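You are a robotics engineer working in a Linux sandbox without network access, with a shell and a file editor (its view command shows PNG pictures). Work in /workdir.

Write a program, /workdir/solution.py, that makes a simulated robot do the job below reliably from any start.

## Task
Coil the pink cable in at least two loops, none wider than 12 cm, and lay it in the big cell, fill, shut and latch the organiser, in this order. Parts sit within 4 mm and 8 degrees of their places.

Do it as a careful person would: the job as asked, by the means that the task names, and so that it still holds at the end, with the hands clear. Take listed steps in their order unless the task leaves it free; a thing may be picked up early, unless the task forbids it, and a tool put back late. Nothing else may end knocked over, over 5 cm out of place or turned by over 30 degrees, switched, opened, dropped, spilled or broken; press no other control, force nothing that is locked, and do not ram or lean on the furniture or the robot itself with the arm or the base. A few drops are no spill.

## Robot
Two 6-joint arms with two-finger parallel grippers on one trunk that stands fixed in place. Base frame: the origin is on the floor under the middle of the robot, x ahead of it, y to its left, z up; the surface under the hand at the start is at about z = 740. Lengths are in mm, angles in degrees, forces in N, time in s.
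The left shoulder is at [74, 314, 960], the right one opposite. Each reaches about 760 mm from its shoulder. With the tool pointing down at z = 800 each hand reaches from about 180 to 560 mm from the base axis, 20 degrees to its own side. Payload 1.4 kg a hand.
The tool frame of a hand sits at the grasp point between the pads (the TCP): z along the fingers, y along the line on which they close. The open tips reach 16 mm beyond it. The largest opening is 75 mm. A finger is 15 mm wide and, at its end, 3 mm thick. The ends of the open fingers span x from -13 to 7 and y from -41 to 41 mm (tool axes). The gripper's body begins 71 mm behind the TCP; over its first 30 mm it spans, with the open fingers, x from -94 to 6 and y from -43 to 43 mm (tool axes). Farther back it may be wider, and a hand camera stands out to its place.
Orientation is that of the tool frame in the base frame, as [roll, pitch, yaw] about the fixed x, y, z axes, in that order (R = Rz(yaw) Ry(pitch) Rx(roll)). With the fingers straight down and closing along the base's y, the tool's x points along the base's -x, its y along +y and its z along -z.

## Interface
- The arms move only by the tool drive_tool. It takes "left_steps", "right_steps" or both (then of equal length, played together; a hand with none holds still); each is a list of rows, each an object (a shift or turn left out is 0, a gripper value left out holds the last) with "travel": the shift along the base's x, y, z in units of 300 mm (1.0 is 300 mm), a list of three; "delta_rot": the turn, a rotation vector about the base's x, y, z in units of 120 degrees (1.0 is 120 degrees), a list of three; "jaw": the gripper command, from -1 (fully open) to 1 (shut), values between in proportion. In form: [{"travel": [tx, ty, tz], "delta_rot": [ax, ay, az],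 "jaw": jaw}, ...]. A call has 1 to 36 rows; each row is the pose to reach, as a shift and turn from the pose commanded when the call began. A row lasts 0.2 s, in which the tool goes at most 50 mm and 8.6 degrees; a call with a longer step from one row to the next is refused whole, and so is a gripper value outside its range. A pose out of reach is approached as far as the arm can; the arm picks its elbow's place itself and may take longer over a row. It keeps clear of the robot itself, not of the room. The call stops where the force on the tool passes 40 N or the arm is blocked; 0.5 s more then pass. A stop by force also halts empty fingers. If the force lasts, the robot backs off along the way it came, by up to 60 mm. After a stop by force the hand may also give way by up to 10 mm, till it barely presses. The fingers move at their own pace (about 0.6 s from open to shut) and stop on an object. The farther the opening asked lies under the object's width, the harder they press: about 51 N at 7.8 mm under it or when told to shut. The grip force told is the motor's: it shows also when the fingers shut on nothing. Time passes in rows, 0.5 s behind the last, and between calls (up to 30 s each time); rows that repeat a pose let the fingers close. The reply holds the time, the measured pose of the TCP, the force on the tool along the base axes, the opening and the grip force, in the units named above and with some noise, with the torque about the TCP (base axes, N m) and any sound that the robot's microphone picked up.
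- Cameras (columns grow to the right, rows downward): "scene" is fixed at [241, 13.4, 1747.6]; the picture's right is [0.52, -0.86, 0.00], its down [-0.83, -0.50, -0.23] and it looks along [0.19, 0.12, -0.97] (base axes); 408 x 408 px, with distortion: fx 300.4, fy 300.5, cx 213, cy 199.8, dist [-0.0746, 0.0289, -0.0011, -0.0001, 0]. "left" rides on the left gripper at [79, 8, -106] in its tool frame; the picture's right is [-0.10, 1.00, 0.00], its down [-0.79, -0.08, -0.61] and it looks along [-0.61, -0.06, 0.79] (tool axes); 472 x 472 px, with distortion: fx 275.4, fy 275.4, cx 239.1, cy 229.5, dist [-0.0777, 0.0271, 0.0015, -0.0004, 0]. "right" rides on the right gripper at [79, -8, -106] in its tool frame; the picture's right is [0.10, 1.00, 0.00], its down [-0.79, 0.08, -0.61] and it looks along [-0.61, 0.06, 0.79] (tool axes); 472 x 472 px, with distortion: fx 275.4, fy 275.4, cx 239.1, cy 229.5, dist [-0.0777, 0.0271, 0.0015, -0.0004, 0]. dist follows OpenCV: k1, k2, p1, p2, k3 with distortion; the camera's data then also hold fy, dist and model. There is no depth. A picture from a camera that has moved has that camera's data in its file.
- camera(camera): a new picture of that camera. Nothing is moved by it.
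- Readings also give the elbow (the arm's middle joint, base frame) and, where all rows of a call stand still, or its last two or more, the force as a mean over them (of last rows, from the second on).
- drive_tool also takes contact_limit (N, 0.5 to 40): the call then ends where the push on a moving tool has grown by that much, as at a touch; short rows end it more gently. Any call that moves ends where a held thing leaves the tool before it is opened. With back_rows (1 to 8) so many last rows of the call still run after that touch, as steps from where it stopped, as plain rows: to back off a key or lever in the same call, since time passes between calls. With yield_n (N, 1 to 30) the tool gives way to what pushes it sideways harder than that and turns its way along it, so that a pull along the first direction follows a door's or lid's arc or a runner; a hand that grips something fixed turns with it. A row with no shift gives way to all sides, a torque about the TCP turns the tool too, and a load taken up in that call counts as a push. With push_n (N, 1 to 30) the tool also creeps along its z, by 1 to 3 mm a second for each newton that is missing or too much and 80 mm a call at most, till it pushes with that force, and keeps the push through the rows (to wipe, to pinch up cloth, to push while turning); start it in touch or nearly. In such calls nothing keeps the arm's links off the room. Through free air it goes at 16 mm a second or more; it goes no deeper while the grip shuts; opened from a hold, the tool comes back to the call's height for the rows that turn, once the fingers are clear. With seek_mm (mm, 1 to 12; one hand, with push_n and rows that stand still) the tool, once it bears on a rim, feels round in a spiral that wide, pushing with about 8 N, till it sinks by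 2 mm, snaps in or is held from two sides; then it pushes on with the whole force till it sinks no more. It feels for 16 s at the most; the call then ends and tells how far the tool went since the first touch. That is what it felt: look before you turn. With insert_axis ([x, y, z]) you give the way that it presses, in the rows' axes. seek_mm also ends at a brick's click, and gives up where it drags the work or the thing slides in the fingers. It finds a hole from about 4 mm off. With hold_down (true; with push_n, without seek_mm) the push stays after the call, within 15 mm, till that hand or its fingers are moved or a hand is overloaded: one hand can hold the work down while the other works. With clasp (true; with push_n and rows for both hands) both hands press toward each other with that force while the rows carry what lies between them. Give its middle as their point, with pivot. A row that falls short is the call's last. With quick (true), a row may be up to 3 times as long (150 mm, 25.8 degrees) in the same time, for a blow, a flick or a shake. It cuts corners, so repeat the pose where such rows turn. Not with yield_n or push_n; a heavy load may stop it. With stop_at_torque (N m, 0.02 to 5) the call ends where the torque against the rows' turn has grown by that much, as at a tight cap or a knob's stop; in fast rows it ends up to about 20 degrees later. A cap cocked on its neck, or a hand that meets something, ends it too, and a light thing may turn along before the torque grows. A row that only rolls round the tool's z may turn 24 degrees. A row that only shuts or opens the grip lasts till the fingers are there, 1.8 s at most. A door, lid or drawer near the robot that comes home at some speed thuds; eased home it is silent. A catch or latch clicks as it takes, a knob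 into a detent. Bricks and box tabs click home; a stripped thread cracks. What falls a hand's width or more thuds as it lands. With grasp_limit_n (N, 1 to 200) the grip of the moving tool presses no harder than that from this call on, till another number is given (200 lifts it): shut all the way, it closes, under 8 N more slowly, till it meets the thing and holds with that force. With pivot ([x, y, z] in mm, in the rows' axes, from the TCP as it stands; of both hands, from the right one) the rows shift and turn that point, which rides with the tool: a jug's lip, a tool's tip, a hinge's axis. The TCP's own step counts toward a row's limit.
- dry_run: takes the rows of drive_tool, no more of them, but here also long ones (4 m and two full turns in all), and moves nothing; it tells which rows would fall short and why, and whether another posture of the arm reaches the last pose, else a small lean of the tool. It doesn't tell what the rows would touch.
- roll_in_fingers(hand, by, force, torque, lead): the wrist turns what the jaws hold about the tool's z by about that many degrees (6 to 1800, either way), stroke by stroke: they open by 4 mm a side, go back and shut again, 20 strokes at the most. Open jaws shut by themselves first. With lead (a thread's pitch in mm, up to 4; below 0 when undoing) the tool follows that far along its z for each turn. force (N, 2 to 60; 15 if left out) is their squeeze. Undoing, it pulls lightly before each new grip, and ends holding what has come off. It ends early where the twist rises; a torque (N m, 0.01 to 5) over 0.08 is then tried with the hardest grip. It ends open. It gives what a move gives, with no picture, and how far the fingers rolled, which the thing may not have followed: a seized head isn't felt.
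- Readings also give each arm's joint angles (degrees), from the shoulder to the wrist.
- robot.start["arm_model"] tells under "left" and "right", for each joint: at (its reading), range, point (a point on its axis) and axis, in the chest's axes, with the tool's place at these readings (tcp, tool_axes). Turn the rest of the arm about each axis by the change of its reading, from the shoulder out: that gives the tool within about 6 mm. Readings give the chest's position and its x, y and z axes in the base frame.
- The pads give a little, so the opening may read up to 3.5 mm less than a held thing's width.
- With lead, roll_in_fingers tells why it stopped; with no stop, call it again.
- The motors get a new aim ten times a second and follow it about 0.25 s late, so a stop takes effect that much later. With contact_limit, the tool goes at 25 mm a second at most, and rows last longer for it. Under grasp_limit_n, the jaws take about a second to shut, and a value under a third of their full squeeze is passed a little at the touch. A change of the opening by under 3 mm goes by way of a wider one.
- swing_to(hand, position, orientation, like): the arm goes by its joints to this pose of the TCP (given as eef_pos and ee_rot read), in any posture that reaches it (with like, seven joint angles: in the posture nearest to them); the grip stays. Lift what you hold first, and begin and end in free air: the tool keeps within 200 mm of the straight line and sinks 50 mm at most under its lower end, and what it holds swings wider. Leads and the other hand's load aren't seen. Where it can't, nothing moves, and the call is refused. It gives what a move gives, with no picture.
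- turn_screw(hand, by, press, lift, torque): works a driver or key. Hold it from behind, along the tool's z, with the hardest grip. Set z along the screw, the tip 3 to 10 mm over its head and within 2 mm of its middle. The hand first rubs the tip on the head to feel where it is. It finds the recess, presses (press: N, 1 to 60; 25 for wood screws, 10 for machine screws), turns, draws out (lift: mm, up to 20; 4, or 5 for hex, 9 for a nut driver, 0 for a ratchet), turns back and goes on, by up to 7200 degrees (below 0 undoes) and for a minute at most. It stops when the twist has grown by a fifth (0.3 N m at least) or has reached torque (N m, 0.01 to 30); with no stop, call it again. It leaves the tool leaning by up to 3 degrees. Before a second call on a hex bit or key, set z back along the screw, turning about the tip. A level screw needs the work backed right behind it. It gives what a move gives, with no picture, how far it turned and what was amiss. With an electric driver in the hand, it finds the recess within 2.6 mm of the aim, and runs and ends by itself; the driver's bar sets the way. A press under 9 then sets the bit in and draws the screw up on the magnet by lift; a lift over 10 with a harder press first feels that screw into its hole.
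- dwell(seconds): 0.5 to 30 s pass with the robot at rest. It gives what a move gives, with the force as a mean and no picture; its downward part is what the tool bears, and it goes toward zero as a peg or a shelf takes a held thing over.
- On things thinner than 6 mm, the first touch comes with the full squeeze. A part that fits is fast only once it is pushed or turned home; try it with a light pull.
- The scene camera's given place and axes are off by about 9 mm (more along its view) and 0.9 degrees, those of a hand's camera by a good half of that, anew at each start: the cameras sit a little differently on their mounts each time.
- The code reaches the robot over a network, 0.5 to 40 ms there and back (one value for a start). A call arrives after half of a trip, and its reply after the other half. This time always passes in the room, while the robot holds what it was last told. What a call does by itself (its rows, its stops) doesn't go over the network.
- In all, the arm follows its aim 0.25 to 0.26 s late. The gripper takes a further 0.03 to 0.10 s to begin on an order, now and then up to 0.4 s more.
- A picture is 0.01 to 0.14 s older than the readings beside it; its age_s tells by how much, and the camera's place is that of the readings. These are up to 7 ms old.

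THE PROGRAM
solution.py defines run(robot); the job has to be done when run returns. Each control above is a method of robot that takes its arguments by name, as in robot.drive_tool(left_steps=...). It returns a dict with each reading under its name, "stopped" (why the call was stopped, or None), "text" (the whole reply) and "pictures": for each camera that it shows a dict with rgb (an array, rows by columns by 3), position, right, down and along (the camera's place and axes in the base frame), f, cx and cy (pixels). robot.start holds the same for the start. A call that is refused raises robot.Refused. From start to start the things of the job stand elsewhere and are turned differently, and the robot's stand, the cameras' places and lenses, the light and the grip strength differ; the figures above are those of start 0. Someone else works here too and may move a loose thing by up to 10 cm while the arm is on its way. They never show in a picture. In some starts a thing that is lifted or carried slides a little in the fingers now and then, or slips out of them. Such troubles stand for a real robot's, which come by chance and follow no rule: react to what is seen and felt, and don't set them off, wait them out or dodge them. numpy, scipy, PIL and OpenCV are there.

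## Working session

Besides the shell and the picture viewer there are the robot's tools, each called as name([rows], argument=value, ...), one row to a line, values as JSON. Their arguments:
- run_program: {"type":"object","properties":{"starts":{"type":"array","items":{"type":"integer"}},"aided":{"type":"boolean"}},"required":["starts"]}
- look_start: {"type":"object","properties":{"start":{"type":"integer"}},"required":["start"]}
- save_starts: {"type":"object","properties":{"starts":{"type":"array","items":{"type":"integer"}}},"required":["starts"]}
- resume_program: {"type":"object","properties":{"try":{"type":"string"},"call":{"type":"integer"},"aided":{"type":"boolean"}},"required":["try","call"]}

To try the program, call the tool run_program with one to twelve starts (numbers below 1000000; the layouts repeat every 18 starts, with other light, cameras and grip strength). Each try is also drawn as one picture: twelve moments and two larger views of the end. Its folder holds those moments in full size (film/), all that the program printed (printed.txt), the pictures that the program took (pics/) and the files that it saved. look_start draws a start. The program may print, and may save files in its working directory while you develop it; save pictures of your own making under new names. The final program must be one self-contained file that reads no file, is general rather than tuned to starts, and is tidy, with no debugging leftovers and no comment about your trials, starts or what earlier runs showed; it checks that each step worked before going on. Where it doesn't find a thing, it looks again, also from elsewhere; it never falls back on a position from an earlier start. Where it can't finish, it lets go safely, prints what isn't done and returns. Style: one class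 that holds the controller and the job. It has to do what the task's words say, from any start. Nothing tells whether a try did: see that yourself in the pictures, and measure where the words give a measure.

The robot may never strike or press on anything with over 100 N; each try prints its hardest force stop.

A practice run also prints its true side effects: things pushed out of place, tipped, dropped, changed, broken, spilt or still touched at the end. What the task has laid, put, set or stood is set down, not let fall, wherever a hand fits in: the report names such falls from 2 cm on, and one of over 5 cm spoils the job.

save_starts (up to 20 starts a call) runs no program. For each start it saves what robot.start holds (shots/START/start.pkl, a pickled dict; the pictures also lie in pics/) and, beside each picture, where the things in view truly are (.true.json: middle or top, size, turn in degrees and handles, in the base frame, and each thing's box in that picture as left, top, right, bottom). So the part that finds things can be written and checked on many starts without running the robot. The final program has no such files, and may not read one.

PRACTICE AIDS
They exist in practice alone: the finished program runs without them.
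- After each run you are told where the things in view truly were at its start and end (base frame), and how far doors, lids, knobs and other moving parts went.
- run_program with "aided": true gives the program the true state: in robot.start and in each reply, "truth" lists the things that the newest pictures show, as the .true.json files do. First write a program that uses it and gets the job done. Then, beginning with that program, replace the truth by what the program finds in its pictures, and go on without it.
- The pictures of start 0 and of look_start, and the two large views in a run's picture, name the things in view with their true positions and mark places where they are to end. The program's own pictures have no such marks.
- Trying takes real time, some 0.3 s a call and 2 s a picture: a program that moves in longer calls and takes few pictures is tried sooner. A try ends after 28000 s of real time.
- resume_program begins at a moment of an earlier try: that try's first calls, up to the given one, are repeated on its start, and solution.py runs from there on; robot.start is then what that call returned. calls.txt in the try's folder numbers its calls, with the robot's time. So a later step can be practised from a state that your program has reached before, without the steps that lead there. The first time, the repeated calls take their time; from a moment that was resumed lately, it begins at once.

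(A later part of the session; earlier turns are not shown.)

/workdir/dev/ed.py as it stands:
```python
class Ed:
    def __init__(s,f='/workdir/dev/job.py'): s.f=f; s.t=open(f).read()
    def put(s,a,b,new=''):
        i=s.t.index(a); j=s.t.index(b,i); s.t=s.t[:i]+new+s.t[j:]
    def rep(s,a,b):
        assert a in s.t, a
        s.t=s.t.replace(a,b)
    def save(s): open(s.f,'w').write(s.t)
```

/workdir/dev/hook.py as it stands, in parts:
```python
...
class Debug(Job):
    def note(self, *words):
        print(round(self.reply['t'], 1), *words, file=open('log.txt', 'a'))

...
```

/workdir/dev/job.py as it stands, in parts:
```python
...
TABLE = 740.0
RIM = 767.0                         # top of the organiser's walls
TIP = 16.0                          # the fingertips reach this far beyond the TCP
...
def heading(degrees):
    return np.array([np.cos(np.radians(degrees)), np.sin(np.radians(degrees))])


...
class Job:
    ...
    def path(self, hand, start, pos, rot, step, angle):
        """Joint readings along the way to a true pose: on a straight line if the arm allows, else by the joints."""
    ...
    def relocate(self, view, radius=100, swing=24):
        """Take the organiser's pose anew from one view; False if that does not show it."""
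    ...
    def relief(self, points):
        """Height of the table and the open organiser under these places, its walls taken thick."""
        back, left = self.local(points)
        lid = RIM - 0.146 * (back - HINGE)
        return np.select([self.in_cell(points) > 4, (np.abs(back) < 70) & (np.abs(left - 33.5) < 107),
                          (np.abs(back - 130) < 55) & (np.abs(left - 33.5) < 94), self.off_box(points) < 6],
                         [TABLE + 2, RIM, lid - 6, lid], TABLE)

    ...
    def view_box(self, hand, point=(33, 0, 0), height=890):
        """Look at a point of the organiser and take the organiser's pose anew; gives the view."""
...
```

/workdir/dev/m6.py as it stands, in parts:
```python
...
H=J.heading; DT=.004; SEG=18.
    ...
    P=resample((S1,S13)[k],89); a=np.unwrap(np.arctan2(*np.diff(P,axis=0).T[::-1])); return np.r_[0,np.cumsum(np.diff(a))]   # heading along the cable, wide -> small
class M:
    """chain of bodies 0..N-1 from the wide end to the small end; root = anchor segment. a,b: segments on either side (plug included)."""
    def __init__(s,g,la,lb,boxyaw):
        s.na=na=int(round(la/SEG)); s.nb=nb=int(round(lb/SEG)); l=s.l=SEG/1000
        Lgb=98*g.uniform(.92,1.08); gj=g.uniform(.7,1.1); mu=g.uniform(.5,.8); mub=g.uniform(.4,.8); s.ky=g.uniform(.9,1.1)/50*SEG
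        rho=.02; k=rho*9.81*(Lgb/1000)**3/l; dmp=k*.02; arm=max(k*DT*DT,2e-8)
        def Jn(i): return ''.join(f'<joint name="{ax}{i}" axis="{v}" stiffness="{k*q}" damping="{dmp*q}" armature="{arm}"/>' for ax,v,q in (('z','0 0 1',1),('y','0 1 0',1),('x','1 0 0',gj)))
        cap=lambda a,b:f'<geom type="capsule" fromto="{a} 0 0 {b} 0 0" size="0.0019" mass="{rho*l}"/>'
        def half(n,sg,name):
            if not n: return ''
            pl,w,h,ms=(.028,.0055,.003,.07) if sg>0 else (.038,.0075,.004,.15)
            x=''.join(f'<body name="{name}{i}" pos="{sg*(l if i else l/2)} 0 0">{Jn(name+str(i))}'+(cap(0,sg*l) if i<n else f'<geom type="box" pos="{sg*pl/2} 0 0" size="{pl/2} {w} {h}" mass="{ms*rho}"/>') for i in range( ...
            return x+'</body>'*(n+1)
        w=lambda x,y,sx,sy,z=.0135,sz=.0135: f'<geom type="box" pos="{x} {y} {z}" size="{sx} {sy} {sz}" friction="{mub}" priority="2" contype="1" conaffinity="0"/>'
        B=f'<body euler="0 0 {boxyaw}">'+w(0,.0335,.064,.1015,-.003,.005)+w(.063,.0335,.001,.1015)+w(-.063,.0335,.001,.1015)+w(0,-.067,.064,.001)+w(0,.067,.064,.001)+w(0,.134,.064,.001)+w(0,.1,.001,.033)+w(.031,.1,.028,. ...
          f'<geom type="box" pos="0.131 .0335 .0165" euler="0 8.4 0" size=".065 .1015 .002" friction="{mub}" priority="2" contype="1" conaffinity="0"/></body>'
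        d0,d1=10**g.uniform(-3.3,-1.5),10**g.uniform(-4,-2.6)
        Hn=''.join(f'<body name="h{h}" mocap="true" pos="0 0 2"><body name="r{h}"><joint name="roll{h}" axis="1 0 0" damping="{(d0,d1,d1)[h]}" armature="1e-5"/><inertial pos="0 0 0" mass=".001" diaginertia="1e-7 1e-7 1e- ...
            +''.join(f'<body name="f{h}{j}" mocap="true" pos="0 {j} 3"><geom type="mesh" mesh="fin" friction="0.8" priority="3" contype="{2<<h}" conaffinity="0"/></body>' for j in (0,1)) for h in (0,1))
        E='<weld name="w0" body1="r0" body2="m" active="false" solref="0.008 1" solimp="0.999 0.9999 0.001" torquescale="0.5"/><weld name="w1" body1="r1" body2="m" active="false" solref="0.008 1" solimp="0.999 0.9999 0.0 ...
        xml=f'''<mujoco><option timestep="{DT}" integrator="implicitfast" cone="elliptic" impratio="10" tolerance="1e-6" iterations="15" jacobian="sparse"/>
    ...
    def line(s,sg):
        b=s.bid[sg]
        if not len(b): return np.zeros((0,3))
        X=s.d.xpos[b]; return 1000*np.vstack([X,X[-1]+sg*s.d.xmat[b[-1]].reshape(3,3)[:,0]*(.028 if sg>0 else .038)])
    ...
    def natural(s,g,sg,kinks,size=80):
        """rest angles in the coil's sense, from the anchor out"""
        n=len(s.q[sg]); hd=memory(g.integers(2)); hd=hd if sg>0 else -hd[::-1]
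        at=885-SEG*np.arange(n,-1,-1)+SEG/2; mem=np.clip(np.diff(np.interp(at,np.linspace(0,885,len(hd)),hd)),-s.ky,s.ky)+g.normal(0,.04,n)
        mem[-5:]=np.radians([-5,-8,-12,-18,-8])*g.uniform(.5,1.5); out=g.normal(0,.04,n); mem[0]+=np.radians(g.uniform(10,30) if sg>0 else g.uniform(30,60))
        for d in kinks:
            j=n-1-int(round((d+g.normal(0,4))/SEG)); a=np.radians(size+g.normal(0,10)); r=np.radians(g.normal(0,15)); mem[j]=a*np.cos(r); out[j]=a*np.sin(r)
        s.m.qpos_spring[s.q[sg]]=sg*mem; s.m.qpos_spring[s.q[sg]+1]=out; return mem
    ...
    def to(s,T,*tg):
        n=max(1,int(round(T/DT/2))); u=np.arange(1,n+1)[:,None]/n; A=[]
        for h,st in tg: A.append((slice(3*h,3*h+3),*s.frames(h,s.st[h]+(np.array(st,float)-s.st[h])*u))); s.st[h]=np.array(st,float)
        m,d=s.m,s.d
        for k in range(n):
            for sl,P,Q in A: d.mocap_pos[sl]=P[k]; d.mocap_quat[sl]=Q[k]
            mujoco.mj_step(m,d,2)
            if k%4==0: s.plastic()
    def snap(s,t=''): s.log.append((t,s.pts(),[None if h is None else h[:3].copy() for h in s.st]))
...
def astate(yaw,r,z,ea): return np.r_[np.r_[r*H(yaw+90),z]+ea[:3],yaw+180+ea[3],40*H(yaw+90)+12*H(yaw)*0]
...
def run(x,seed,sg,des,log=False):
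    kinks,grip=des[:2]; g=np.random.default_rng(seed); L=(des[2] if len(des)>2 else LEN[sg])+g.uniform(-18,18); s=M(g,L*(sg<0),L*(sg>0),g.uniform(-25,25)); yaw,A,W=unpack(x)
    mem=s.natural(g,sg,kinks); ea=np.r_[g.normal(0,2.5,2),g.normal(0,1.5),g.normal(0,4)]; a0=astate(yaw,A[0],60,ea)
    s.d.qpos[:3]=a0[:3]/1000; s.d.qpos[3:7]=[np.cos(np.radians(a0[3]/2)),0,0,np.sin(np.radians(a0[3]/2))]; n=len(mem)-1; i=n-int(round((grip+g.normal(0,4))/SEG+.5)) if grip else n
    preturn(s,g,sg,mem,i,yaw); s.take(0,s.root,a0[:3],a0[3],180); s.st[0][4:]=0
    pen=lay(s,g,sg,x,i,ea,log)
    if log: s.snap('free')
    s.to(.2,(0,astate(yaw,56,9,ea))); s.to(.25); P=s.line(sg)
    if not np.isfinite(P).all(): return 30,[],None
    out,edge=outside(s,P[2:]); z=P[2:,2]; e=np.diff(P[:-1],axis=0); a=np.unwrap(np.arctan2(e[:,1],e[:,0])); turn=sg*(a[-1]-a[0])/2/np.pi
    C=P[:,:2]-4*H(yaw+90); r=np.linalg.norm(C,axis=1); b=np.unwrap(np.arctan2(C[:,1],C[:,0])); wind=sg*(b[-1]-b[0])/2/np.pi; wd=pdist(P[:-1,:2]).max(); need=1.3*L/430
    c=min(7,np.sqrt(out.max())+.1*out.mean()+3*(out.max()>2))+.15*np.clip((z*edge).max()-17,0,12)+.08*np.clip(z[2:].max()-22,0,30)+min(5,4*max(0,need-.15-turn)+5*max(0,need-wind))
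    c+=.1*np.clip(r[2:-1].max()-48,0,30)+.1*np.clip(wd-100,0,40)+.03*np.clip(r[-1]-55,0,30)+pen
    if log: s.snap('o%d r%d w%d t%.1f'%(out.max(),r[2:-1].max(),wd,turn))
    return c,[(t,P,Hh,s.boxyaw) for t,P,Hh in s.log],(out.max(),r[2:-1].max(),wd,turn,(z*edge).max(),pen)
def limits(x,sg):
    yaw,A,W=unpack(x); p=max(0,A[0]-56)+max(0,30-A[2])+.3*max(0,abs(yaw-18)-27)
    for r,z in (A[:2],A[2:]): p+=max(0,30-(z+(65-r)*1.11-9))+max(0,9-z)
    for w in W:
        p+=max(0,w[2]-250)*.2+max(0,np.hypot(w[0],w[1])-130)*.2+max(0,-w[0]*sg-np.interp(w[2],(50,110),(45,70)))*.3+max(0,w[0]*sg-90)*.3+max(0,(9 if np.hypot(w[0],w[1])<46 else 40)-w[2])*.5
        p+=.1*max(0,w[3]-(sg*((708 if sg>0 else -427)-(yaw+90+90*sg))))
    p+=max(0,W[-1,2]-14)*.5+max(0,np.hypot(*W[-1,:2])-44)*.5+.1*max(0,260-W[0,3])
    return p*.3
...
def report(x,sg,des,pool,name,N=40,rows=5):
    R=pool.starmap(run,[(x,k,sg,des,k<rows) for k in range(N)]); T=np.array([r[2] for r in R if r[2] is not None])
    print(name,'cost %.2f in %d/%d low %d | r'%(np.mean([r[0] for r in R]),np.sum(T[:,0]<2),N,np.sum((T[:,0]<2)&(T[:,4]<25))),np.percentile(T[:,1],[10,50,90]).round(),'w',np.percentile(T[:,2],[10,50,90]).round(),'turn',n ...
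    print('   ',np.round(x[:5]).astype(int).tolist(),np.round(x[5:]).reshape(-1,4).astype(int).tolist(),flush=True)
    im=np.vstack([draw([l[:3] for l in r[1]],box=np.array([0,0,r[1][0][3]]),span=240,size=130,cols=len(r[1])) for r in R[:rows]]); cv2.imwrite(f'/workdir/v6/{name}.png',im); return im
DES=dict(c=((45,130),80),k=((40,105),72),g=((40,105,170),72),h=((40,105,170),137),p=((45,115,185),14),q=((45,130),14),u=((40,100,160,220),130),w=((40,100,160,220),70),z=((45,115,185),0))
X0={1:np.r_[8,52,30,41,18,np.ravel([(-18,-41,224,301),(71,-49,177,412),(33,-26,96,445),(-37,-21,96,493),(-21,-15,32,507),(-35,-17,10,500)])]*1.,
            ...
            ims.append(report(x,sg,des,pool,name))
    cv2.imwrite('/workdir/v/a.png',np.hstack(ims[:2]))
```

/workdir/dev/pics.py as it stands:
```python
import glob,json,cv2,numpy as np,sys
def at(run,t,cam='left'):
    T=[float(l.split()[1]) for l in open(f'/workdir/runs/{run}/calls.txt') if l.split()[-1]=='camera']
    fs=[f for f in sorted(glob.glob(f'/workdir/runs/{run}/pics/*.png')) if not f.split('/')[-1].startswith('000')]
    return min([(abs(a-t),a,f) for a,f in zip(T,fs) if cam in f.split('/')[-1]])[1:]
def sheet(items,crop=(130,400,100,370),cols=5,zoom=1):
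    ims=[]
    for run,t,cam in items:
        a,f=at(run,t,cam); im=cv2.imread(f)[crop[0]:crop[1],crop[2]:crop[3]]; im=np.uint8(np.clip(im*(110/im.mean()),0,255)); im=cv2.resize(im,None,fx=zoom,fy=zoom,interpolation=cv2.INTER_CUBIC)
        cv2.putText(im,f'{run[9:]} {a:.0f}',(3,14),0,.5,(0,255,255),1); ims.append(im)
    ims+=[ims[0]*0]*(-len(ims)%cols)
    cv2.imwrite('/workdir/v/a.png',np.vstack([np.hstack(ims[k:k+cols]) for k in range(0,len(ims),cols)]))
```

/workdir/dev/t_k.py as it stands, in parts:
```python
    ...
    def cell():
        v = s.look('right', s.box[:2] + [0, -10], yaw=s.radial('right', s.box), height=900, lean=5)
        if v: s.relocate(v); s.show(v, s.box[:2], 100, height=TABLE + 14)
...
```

View /workdir/v/b.png

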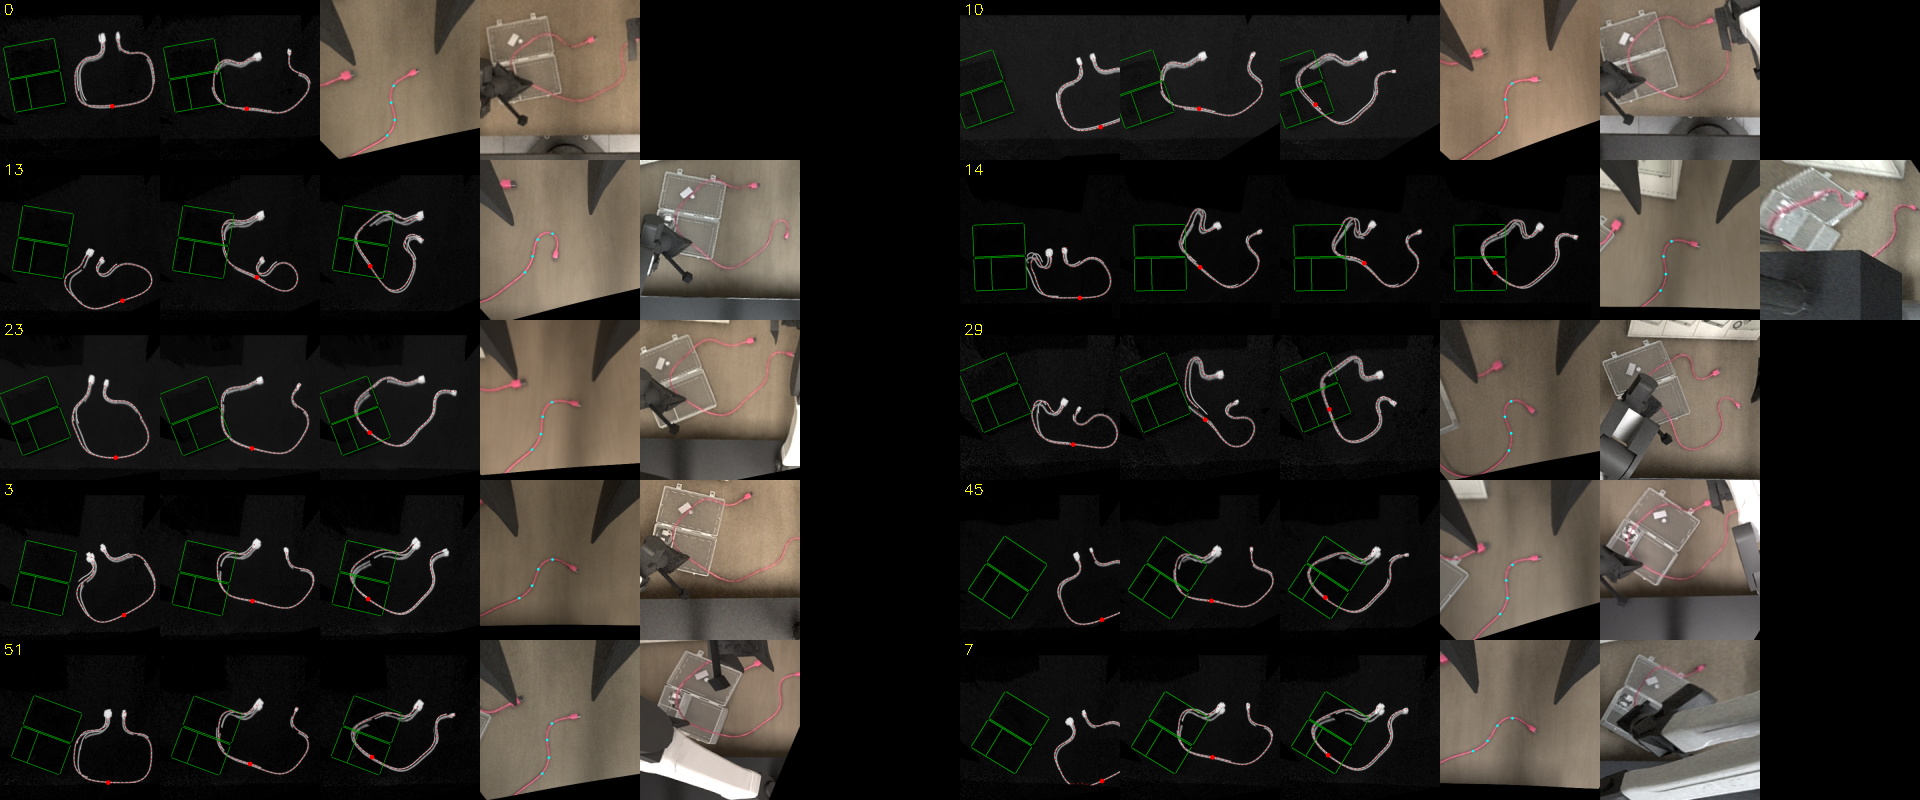

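```bash
cd /workdir; grep relocate runs/070_start14/log.txt; python - <<'E'
import sys; sys.path.insert(0,'dev')
from pics import sheet
r='070_start14'
sheet([(r,207,'right'),(r,211,'left'),(r,218,'left'),(r,230,'right')],crop=(20,420,40,440),cols=4,zoom=1)
E
```

```text
88.9 relocate 32 223 [-2.  -0.1  0.2] 2.0
99.9 relocate 27 202 [-0.2  0.6  0.4] 1.6
145.9 relocate 29 223 [-3.1 -1.3 -1.3] 0.8
195.8 relocate 29 219 [ 0.1 -0.6 -0. ] 0.9
```

View /workdir/v/a.png

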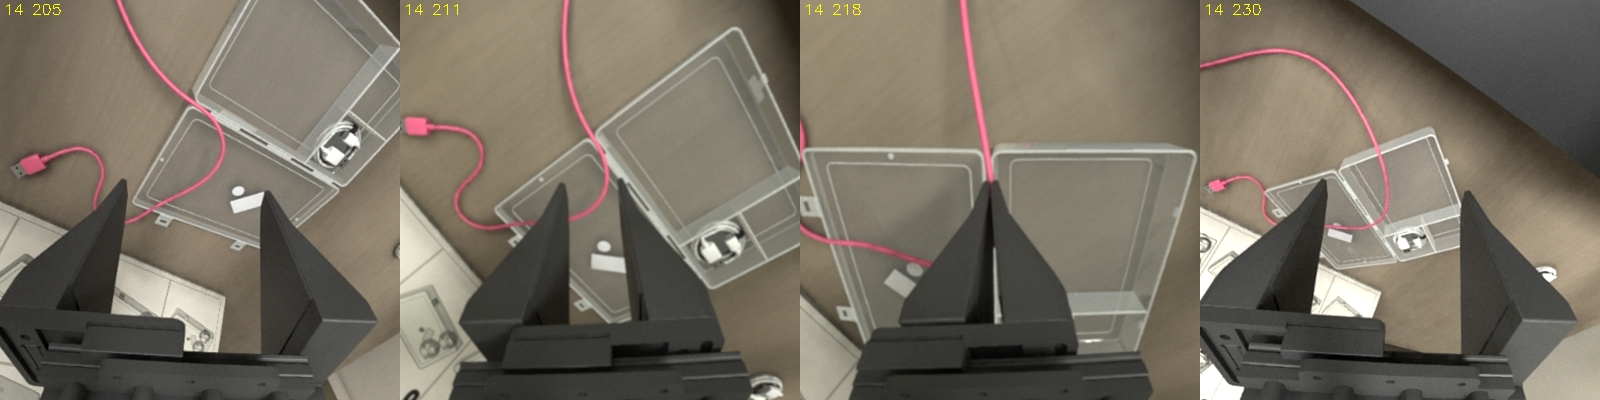

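```bash
cd /workdir; python - <<'E'
import sys; sys.path.insert(0,'dev')
from ed import Ed
e=Ed()
e.rep("""            if np.linalg.norm(others - line[k], axis=1).min() < 22 or self.relief(line[k]) == RIM:
                continue
""","""            around = self.relief(line[k] + 14 * heading(np.arange(0, 360, 45)).T)
            on_wall = self.relief(line[k]) == RIM or self.relief(line[k]) > TABLE + 2 and np.ptp(around) > 5
            if np.linalg.norm(others - line[k], axis=1).min() < 22 or on_wall:
                continue
""")
e.rep("""                          for x0, x1 in ((-9, -94), (7, 7)) for side in (-1, 1)])
""","""                          for x0, x1 in ((-9, -94), (7, 7)) for side in (-1, 1)] + [np.linspace([0, -width / 2, TIP], [0, width / 2, TIP], 7)])
""")
e.rep("""    def relocate(self, view, radius=100, swing=24):""","""    def relocate(self, view, radius=100, swing=24, least=10):""")
e.rep("""        if score < 10:
            self.note('no box', score)
            return False
""","""        if score < least:
            self.note('no box', score)
            return swing == 24 and self.relocate(view, 130, 60, 17)
""")
e.rep("""            if views and len(views) <= 4:
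                self.relocate(views[0][1])
""","""            if len(views) <= 4 and not (views and self.relocate(views[0][1])):
                self.view_box('right')
""")
e.save()
import cv2,glob,numpy as np
ims=[]
for f in sorted(glob.glob('runs/06[789]_start*/coiled.pkl')):
    d=f[:-11]; im=cv2.imread(d+'/cell.png'); im=np.uint8(np.clip(im*(120/im.mean()),0,255)); cv2.circle(im,(170,170),120,(0,255,0),1); cv2.putText(im,d[5:],(3,14),0,.5,(0,255,255),1); ims.append(cv2.resize(im[10:-10,10:-10],(280,280),interpolation=cv2.INTER_AREA))
ims+=[ims[0]*0]*(-len(ims)%5)
cv2.imwrite('v/b.png',np.vstack([np.hstack(ims[k:k+5]) for k in range(0,len(ims),5)]))
E
cat v6/log1.txt | grep -A1 cost | tail -5
```

```text
Bh cost 6.11 in 33/40 low 33 | r [58. 65. 81.] w [109. 117. 132.] turn [1.37 1.53 1.66] pen 0.0 lim 0.0
    [0, 52, 33, 36, 18] [[-3, -51, 238, 313], [87, -31, 157, 425], [37, -30, 106, 463], [-38, -34, 112, 467], [-26, -6, 31, 494], [-9, 1, 12, 501]]
--
Bz cost 7.01 in 33/40 low 32 | r [65. 71. 77.] w [115. 121. 127.] turn [1.16 1.24 1.33] pen 0.0 lim 0.0
    [3, 54, 32, 40, 18] [[-2, -42, 235, 316], [82, -33, 165, 444], [35, -8, 71, 424], [-33, -5, 110, 502], [-11, -35, 36, 504], [-20, -23, 10, 526]][ WARN:0@0.023] global loadsave.cpp:275 findDecoder imread_('runs/067_start12/cell.png'): can't open/read file: check file path/integrity
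Traceback (most recent call last):
  File "<stdin>", line 31, in <module>
AttributeError: 'NoneType' object has no attribute 'mean'
```

View /workdir/v/b.png

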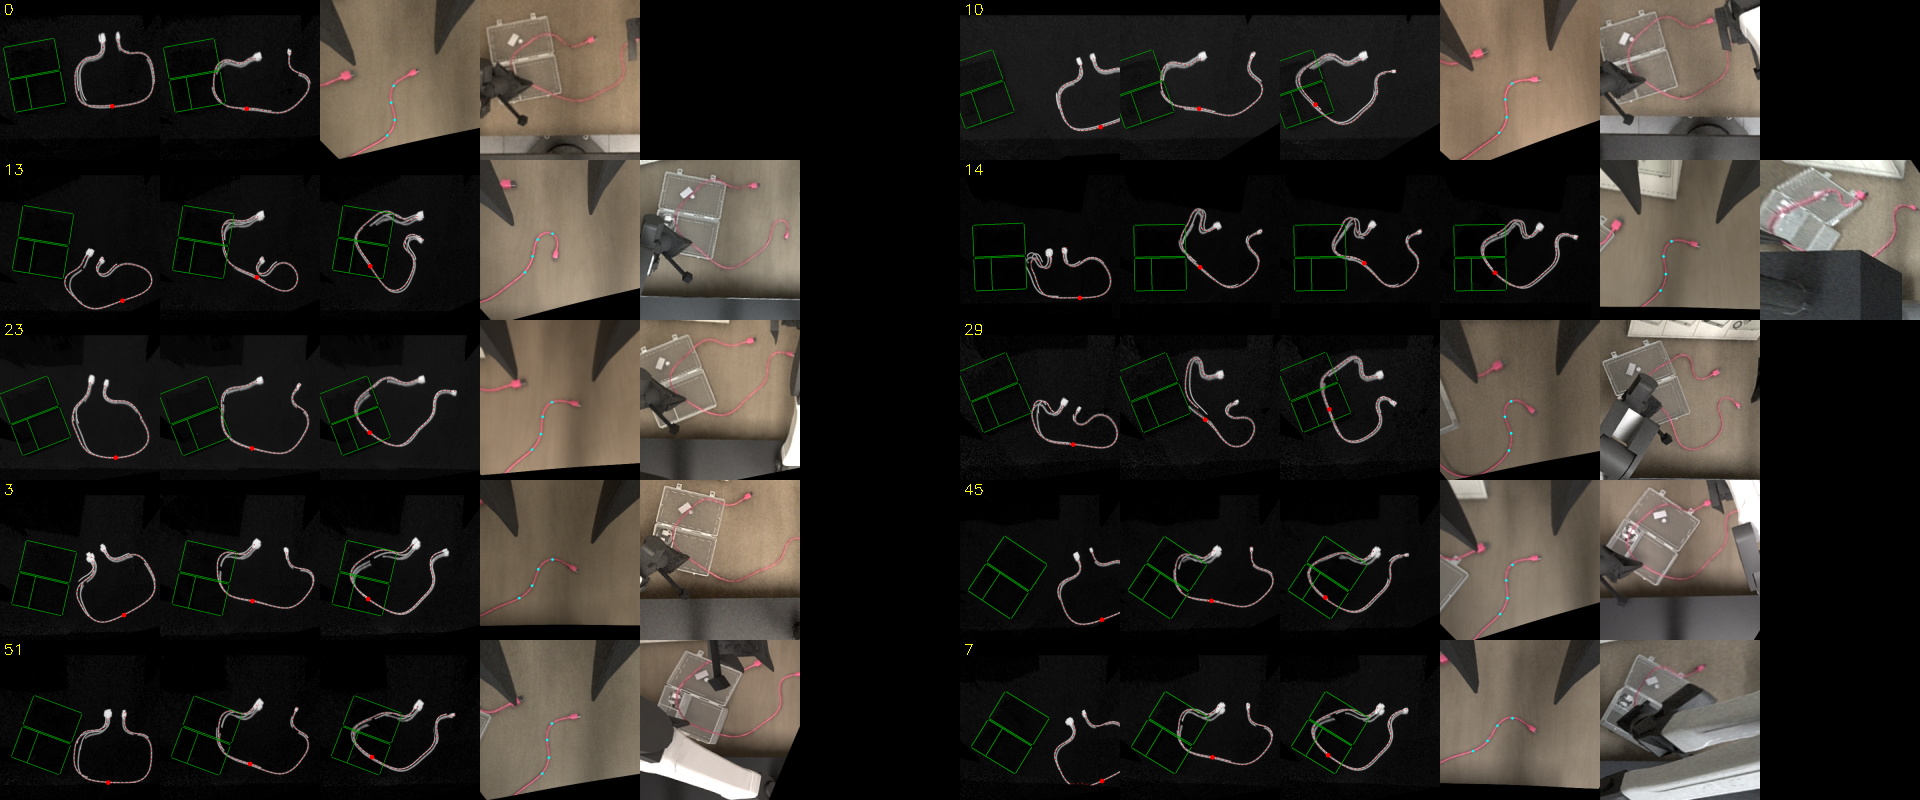

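```bash
cd /workdir; cat > dev/coils.py <<'E'
import cv2,glob,numpy as np,sys,os
ims=[]; name=sys.argv[2] if len(sys.argv)>2 else 'cell'
for f in sorted(glob.glob(f'runs/{sys.argv[1]}_start*/{name}.png')):
    d=os.path.dirname(f); im=cv2.imread(f); im=np.uint8(np.clip(im*(120/im.mean()),0,255)); cv2.circle(im,(170,170),120,(0,255,0),1); im=cv2.resize(im[10:-10,10:-10],(240,240),interpolation=cv2.INTER_AREA); cv2.putText(im,d[5:8]+' '+d[14:],(3,14),0,.5,(0,255,255),1); ims.append(im)
ims+=[ims[0]*0]*(-len(ims)%6)
cv2.imwrite('v/b.png',np.vstack([np.hstack(ims[k:k+6]) for k in range(0,len(ims),6)]))
E
python dev/coils.py '06[89]'; cat v6/log1.txt | grep -A1 cost | tail -5
```

```text
Bh cost 6.11 in 33/40 low 33 | r [58. 65. 81.] w [109. 117. 132.] turn [1.37 1.53 1.66] pen 0.0 lim 0.0
    [0, 52, 33, 36, 18] [[-3, -51, 238, 313], [87, -31, 157, 425], [37, -30, 106, 463], [-38, -34, 112, 467], [-26, -6, 31, 494], [-9, 1, 12, 501]]
--
Bz cost 7.01 in 33/40 low 32 | r [65. 71. 77.] w [115. 121. 127.] turn [1.16 1.24 1.33] pen 0.0 lim 0.0
    [3, 54, 32, 40, 18] [[-2, -42, 235, 316], [82, -33, 165, 444], [35, -8, 71, 424], [-33, -5, 110, 502], [-11, -35, 36, 504], [-20, -23, 10, 526]]
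```

View /workdir/v/b.png

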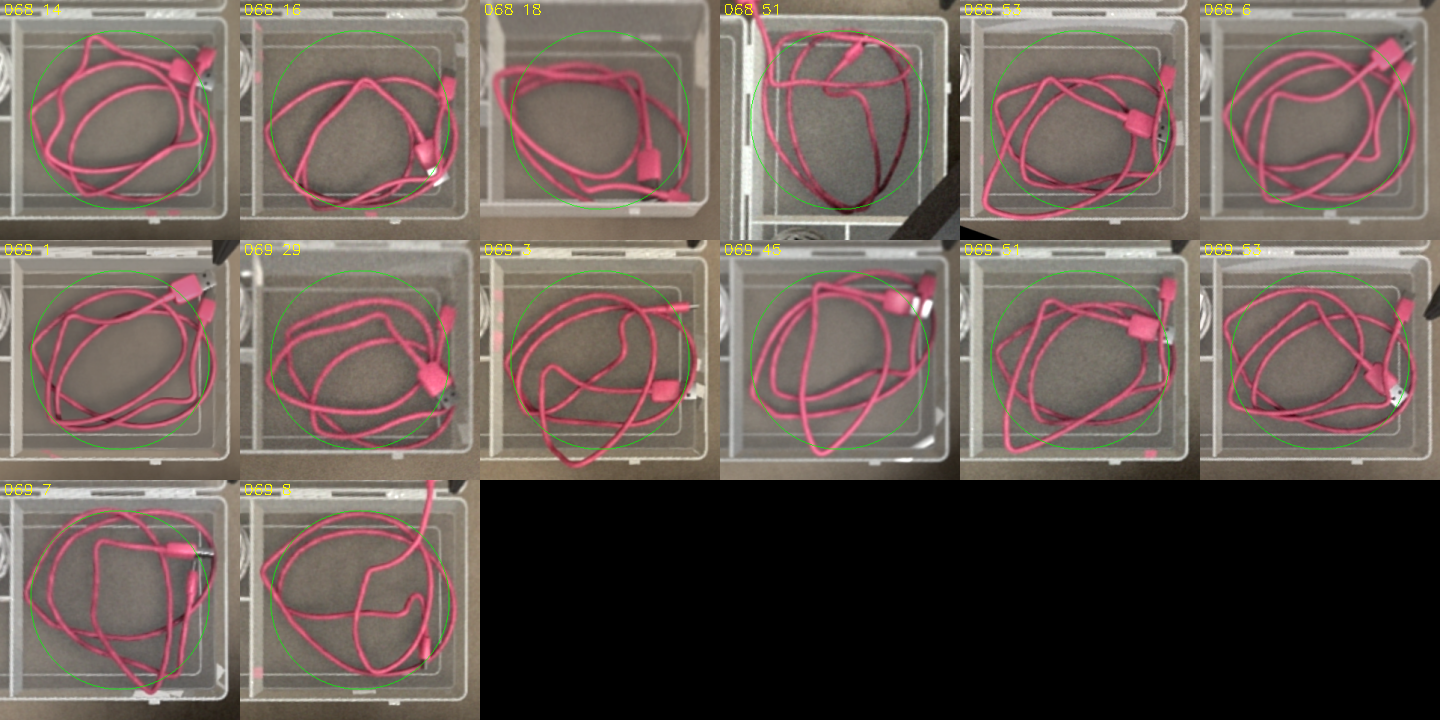

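```bash
cd /workdir; ls dev
```

```text
base.py
cal1.py
cal2.py
cal_all.py
cal_dbg.py
cal_re.py
cam.py
chk.py
coils.py
ctrace.py
ed.py
fit_beam.py
holes.py
holes2.py
hook.py
hooks.py
ik1.py
job.py
job_046.py
job_066.py
job_068.py
job_069.py
job_fork.py
job_kink.py
job_pluglay.py
kin.py
l.sh
lg.sh
m6.py
mk.sh
mkk.sh
mont.py
names.py
off.py
opt2.py
opt3.py
opt4.py
opt5.py
opt6.py
opt_lobe.py
org.py
pics.py
plan.py
r.sh
rod.py
s.sh
sim_an.py
sim_in.py
sim_lay.py
sim_low.py
sim_pz.py
sim_rel.py
sim_st.py
sim_sw.py
sum.sh
t.sh
t_air.py
t_air2.py
t_draw.py
t_dry.py
t_dry2.py
t_f.py
t_f2.py
t_fb.py
t_fork.py
t_grip.py
t_k.py
t_k2.py
t_l1.py
t_l2.py
t_l3.py
t_l4.py
t_p.py
t_p7.py
t_pb.py
t_r.py
t_roll.py
t_see.py
t_slot.py
t_w.py
t_w0.py
t_w1.py
tiles.sh
x.py
```

```bash
cd /workdir; cat v6/log1.txt | grep -A1 cost | tail -5; python -c "
import cv2,numpy as np
cv2.imwrite('v/b.png',np.hstack([cv2.imread('v6/B%s.png'%k)[:,390:] for k in 'ghp']))"; sed -n '/^def draw/,$p' dev/rod.py | head -30
```

```text
Bz cost 7.01 in 33/40 low 32 | r [65. 71. 77.] w [115. 121. 127.] turn [1.16 1.24 1.33] pen 0.0 lim 0.0
    [3, 54, 32, 40, 18] [[-2, -42, 235, 316], [82, -33, 165, 444], [35, -8, 71, 424], [-33, -5, 110, 502], [-11, -35, 36, 504], [-20, -23, 10, 526]]
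--
Bu cost 6.41 in 34/40 low 34 | r [60. 68. 82.] w [110. 116. 128.] turn [1.52 1.64 1.77] pen 0.0 lim 0.0
    [12, 51, 30, 32, 17] [[-22, -26, 212, 332], [83, -43, 159, 441], [37, -2, 82, 463], [-31, -5, 136, 492], [-24, 0, 23, 459], [-23, -10, 10, 509]]
def draw(log,box=None,c=(0,0),span=400,size=260,cols=6):
    ims=[]
    for t,P,H in log:
        k=size/span; im=np.full((size+size//2,size,3),245,np.uint8)
        tp=lambda p:(int((size/2-(p[1]-c[1])*k)*16),int((size/2-(p[0]-c[0])*k)*16)); sd=lambda p:(tp(p)[0],int((size*1.5-4-p[2]*k)*16))
        if box is not None:
            R=Rot.from_euler('z',box[2],degrees=True).as_matrix()[:2,:2]
            Q=np.array([[62,66],[62,-66],[-62,-66],[-62,66]])@R.T+box[:2]
            cv2.polylines(im,[np.int32([tp(q) for q in Q])],True,(90,90,90),1,cv2.LINE_AA,4)
            cv2.rectangle(im,sd([0,box[1]+66,27]),sd([0,box[1]-66,0]),(90,90,90),1,cv2.LINE_AA,4)
        for i in np.argsort(P[1:,2]+P[:-1,2]):
            z=(P[i,2]+P[i+1,2])/2; col=(140,60,230) if z<12 else (0,150,230) if z<27 else (200,120,0)
            w=4 if i==0 else 3 if i==len(P)-2 else 1
            cv2.line(im,tp(P[i]),tp(P[i+1]),col,w,cv2.LINE_AA,4); cv2.line(im,sd(P[i]),sd(P[i+1]),col,w,cv2.LINE_AA,4)
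        for h in H:
            if h is not None: cv2.circle(im,tp(h),60,(0,140,0),1,cv2.LINE_AA,4)
        cv2.putText(im,str(t),(3,12),0,0.4,(0,0,0),1); im[:,-1]=0; im[-1]=0; ims.append(im)
    while len(ims)%cols: ims.append(np.zeros_like(ims[0]))
    return np.vstack([np.hstack(ims[r:r+cols]) for r in range(0,len(ims),cols)])
px1=[(292,130),(290,155),(285,180),(268,205),(240,217),(200,221),(160,218),(125,225),(95,245),(78,275),(68,310),(57,410),(64,455),(85,495),(125,522),(170,538),(260,555),(340,565),(400,568),(450,562),(490,548),(520,520),(545,472),(555,420),(558,360),(555,320),(538,287),(510,265),(465,254),(420,240),(396,218),(386,190),(386,160),(390,138)]
S1=smooth([(543-v*.6,-83-u*.6) for u,v in px1])
px13=[(68,138),(55,163),(44,188),(22,202),(0,212),(-17,235),(-14,263),(0,283),(30,314),(62,337),(100,346),(140,342),(200,318),(260,293),(300,272),(320,238),(314,202),(285,178),(235,164),(200,168),(175,187),(155,210),(132,219),(113,210),(109,188),(120,168)]
S13=smooth([(533-v,12-u) for u,v in px13])
```

View /workdir/v/b.png

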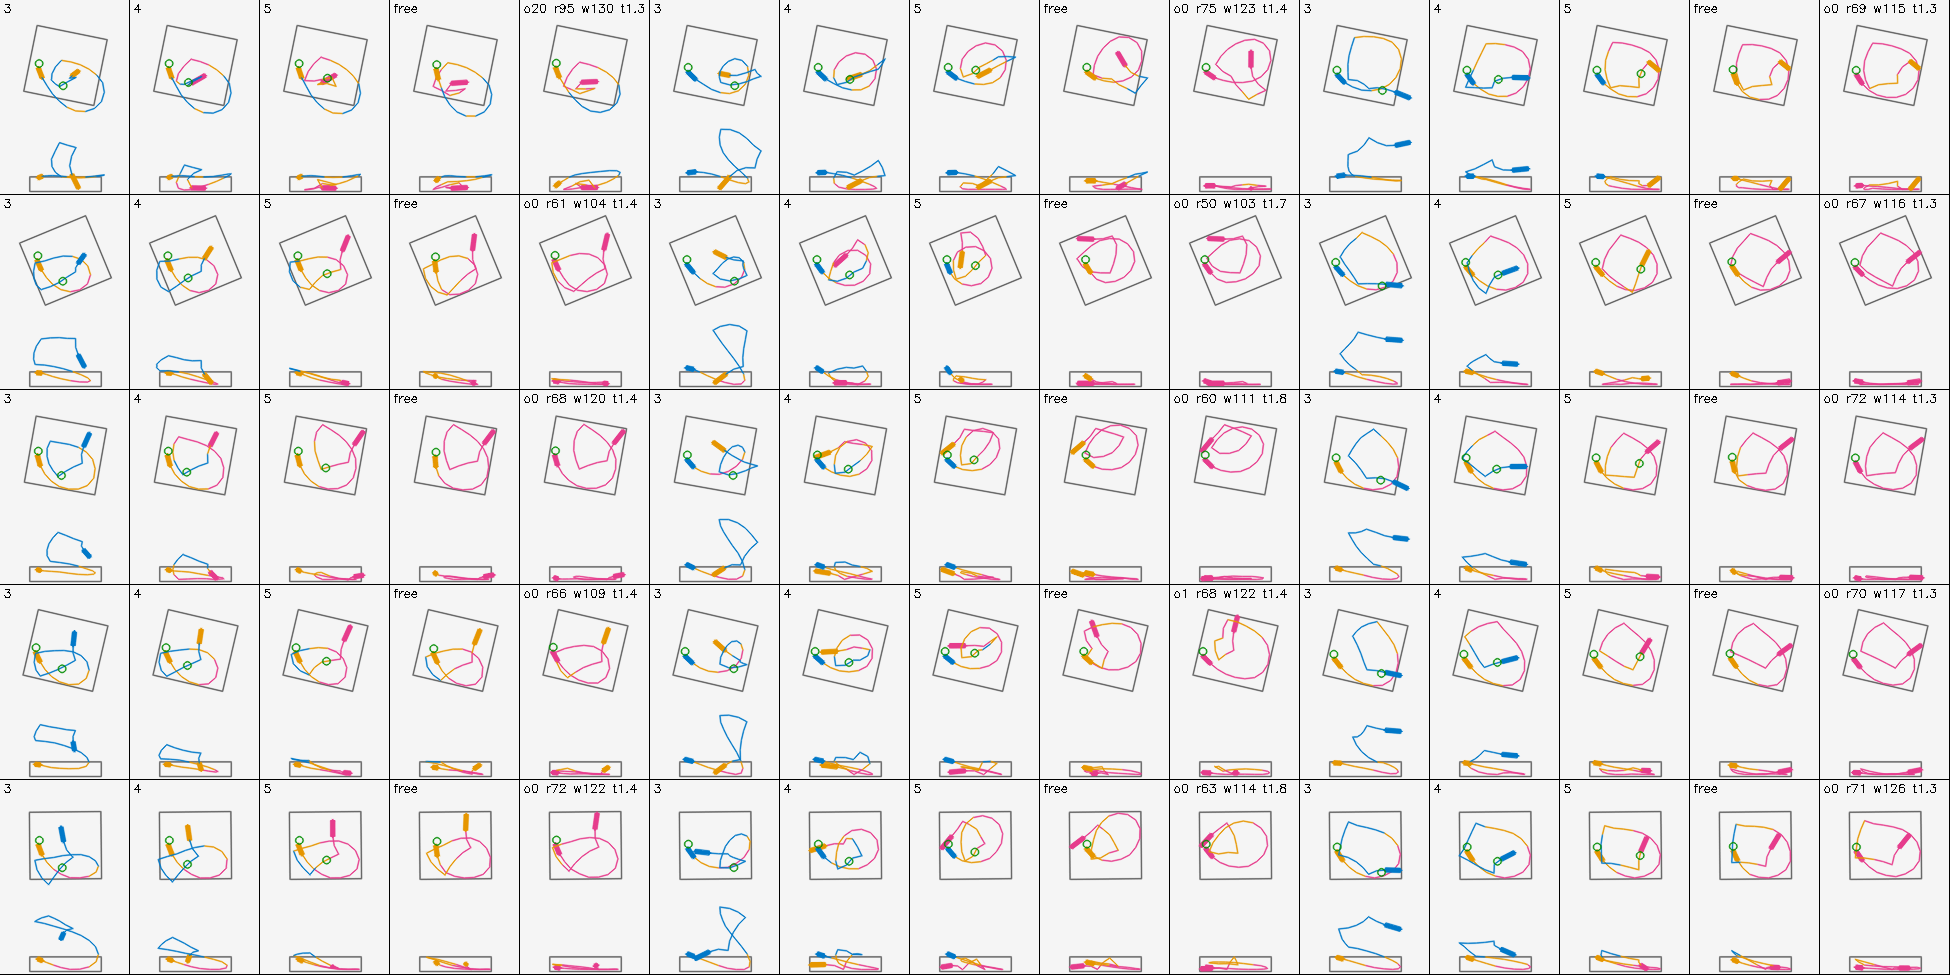

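```bash
cd /workdir; pkill -f m6.py; cp dev/m6.py dev/m7.py; mkdir -p v7; cp v6/*.pkl v7/; python - <<'E'
import sys; sys.path.insert(0,'dev')
from ed import Ed
e=Ed('/workdir/dev/m7.py'); e.rep('/v6/','/v7/')
e.rep('''<body name="r{h}"><joint name="roll{h}"''','''<body name="r{h}">{SL if h==0 else ""}<joint name="roll{h}"''')
e.rep('''mass=".001" diag''','''mass=".0003" diag''')
e.rep("class M:",'''SL='<joint name="sy" type="slide" axis="0 1 0" damping="300" armature="1e-3"/><joint name="sz" type="slide" axis="0 0 1" damping="300" armature="1e-3"/>'\nclass M:''')
e.put("    s.to(.2,(0,astate(yaw,56,9,ea)))","    if not np.isfinite(P)","""    st=astate(yaw,min(A[2],46),10,ea); st[4:]=0; s.to(.2,(0,st)); s.d.mocap_pos[1:3,2]=3; s.st[0]=None
    for j in ('sy','sz'): s.m.dof_damping[s.m.joint(j).dofadr[0]]=.1
    s.to(.45); P=s.line(sg); s.bad=s.d.warning[mujoco.mjtWarning.mjWARN_BADQACC].number
    if s.bad: return 7,[],None
""")
e.put("    C=P[:,:2]-4*H(yaw+90)","    if log: s.snap('o%d","""    C=P[:,:2]-P[:-1,:2].mean(0)@H(yaw+90)*H(yaw+90); r=np.linalg.norm(C,axis=1); b=np.unwrap(np.arctan2(C[:,1],C[:,0])); wind=sg*(b[-1]-b[0])/2/np.pi; need=1.25*L/430
    wd=pdist(np.vstack([s.d.xpos[s.root,:2]*1000,P[:-1,:2]])).max()
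    c=min(7,np.sqrt(out.max())+.1*out.mean()+3*(out.max()>2))+.15*np.clip((z*edge).max()-17,0,12)+.08*np.clip(z[2:].max()-22,0,30)+min(4,4*max(0,need-.15-turn)+5*max(0,need-wind))
    c+=.05*np.clip(r[:-1].max()-52,0,30)+.22*np.clip(wd-100,0,26)+.02*np.clip(r[-1]-55,0,30)+pen
""")
e.rep("r[2:-1].max()","r[:-1].max()")
e.rep("+max(0,30-A[2])","+max(0,20-A[2])")
e.rep("mem[0]+=np.radians(g.uniform(10,30) if sg>0 else g.uniform(30,60))","mem[0]+=np.radians(g.uniform(10,30) if sg>0 else g.uniform(30,60))*float(os.environ.get('AK',1))")
e.rep("for r in R[:rows]])","for r in R[:rows] if r[1]])")
e.rep("    cv2.imwrite('/workdir/v/a.png',np.hstack(ims[:2]))","")
e.rep("DES=dict(","DES=dict(i=((45,115,185),150),j=((40,105),135),v=((40,100,160,220),190),")
e.save()
E
export OMP_NUM_THREADS=1 OPENBLAS_NUM_THREADS=1; time python dev/m7.py 0 Bc,Bh,Bg,Ac | grep cost; AK=0 python dev/m7.py 0 Bc,Bh,Ac | grep cost
```

```text
Bc cost 8.09 in 27/40 low 26 | r [64. 67. 72.] w [110. 117. 131.] turn [1.19 1.33 1.41] pen 0.0 lim 0.0
Bh cost 6.67 in 31/40 low 30 | r [58. 62. 71.] w [106. 113. 128.] turn [1.4  1.55 1.66] pen 0.0 lim 0.0
Bg cost 6.83 in 34/40 low 34 | r [62. 67. 73.] w [109. 119. 130.] turn [1.34 1.39 1.42] pen 0.0 lim 0.0
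Ac cost 6.06 in 33/40 low 32 | r [57. 61. 69.] w [106. 112. 125.] turn [1.08 1.17 1.26] pen 0.0 lim 0.0
Bc cost 7.77 in 26/40 low 26 | r [64. 67. 73.] w [109. 113. 131.] turn [1.23 1.37 1.44] pen 0.0 lim 0.0
Bh cost 6.94 in 31/40 low 31 | r [57. 63. 75.] w [105. 114. 129.] turn [1.41 1.55 1.66] pen 0.0 lim 0.0
Ac cost 6.19 in 33/40 low 31 | r [61. 64. 72.] w [ 99. 116. 128.] turn [1.14 1.24 1.33] pen 0.0 lim 0.0
real	0m38.392s
user	1m13.406s
sys	0m0.074s
```

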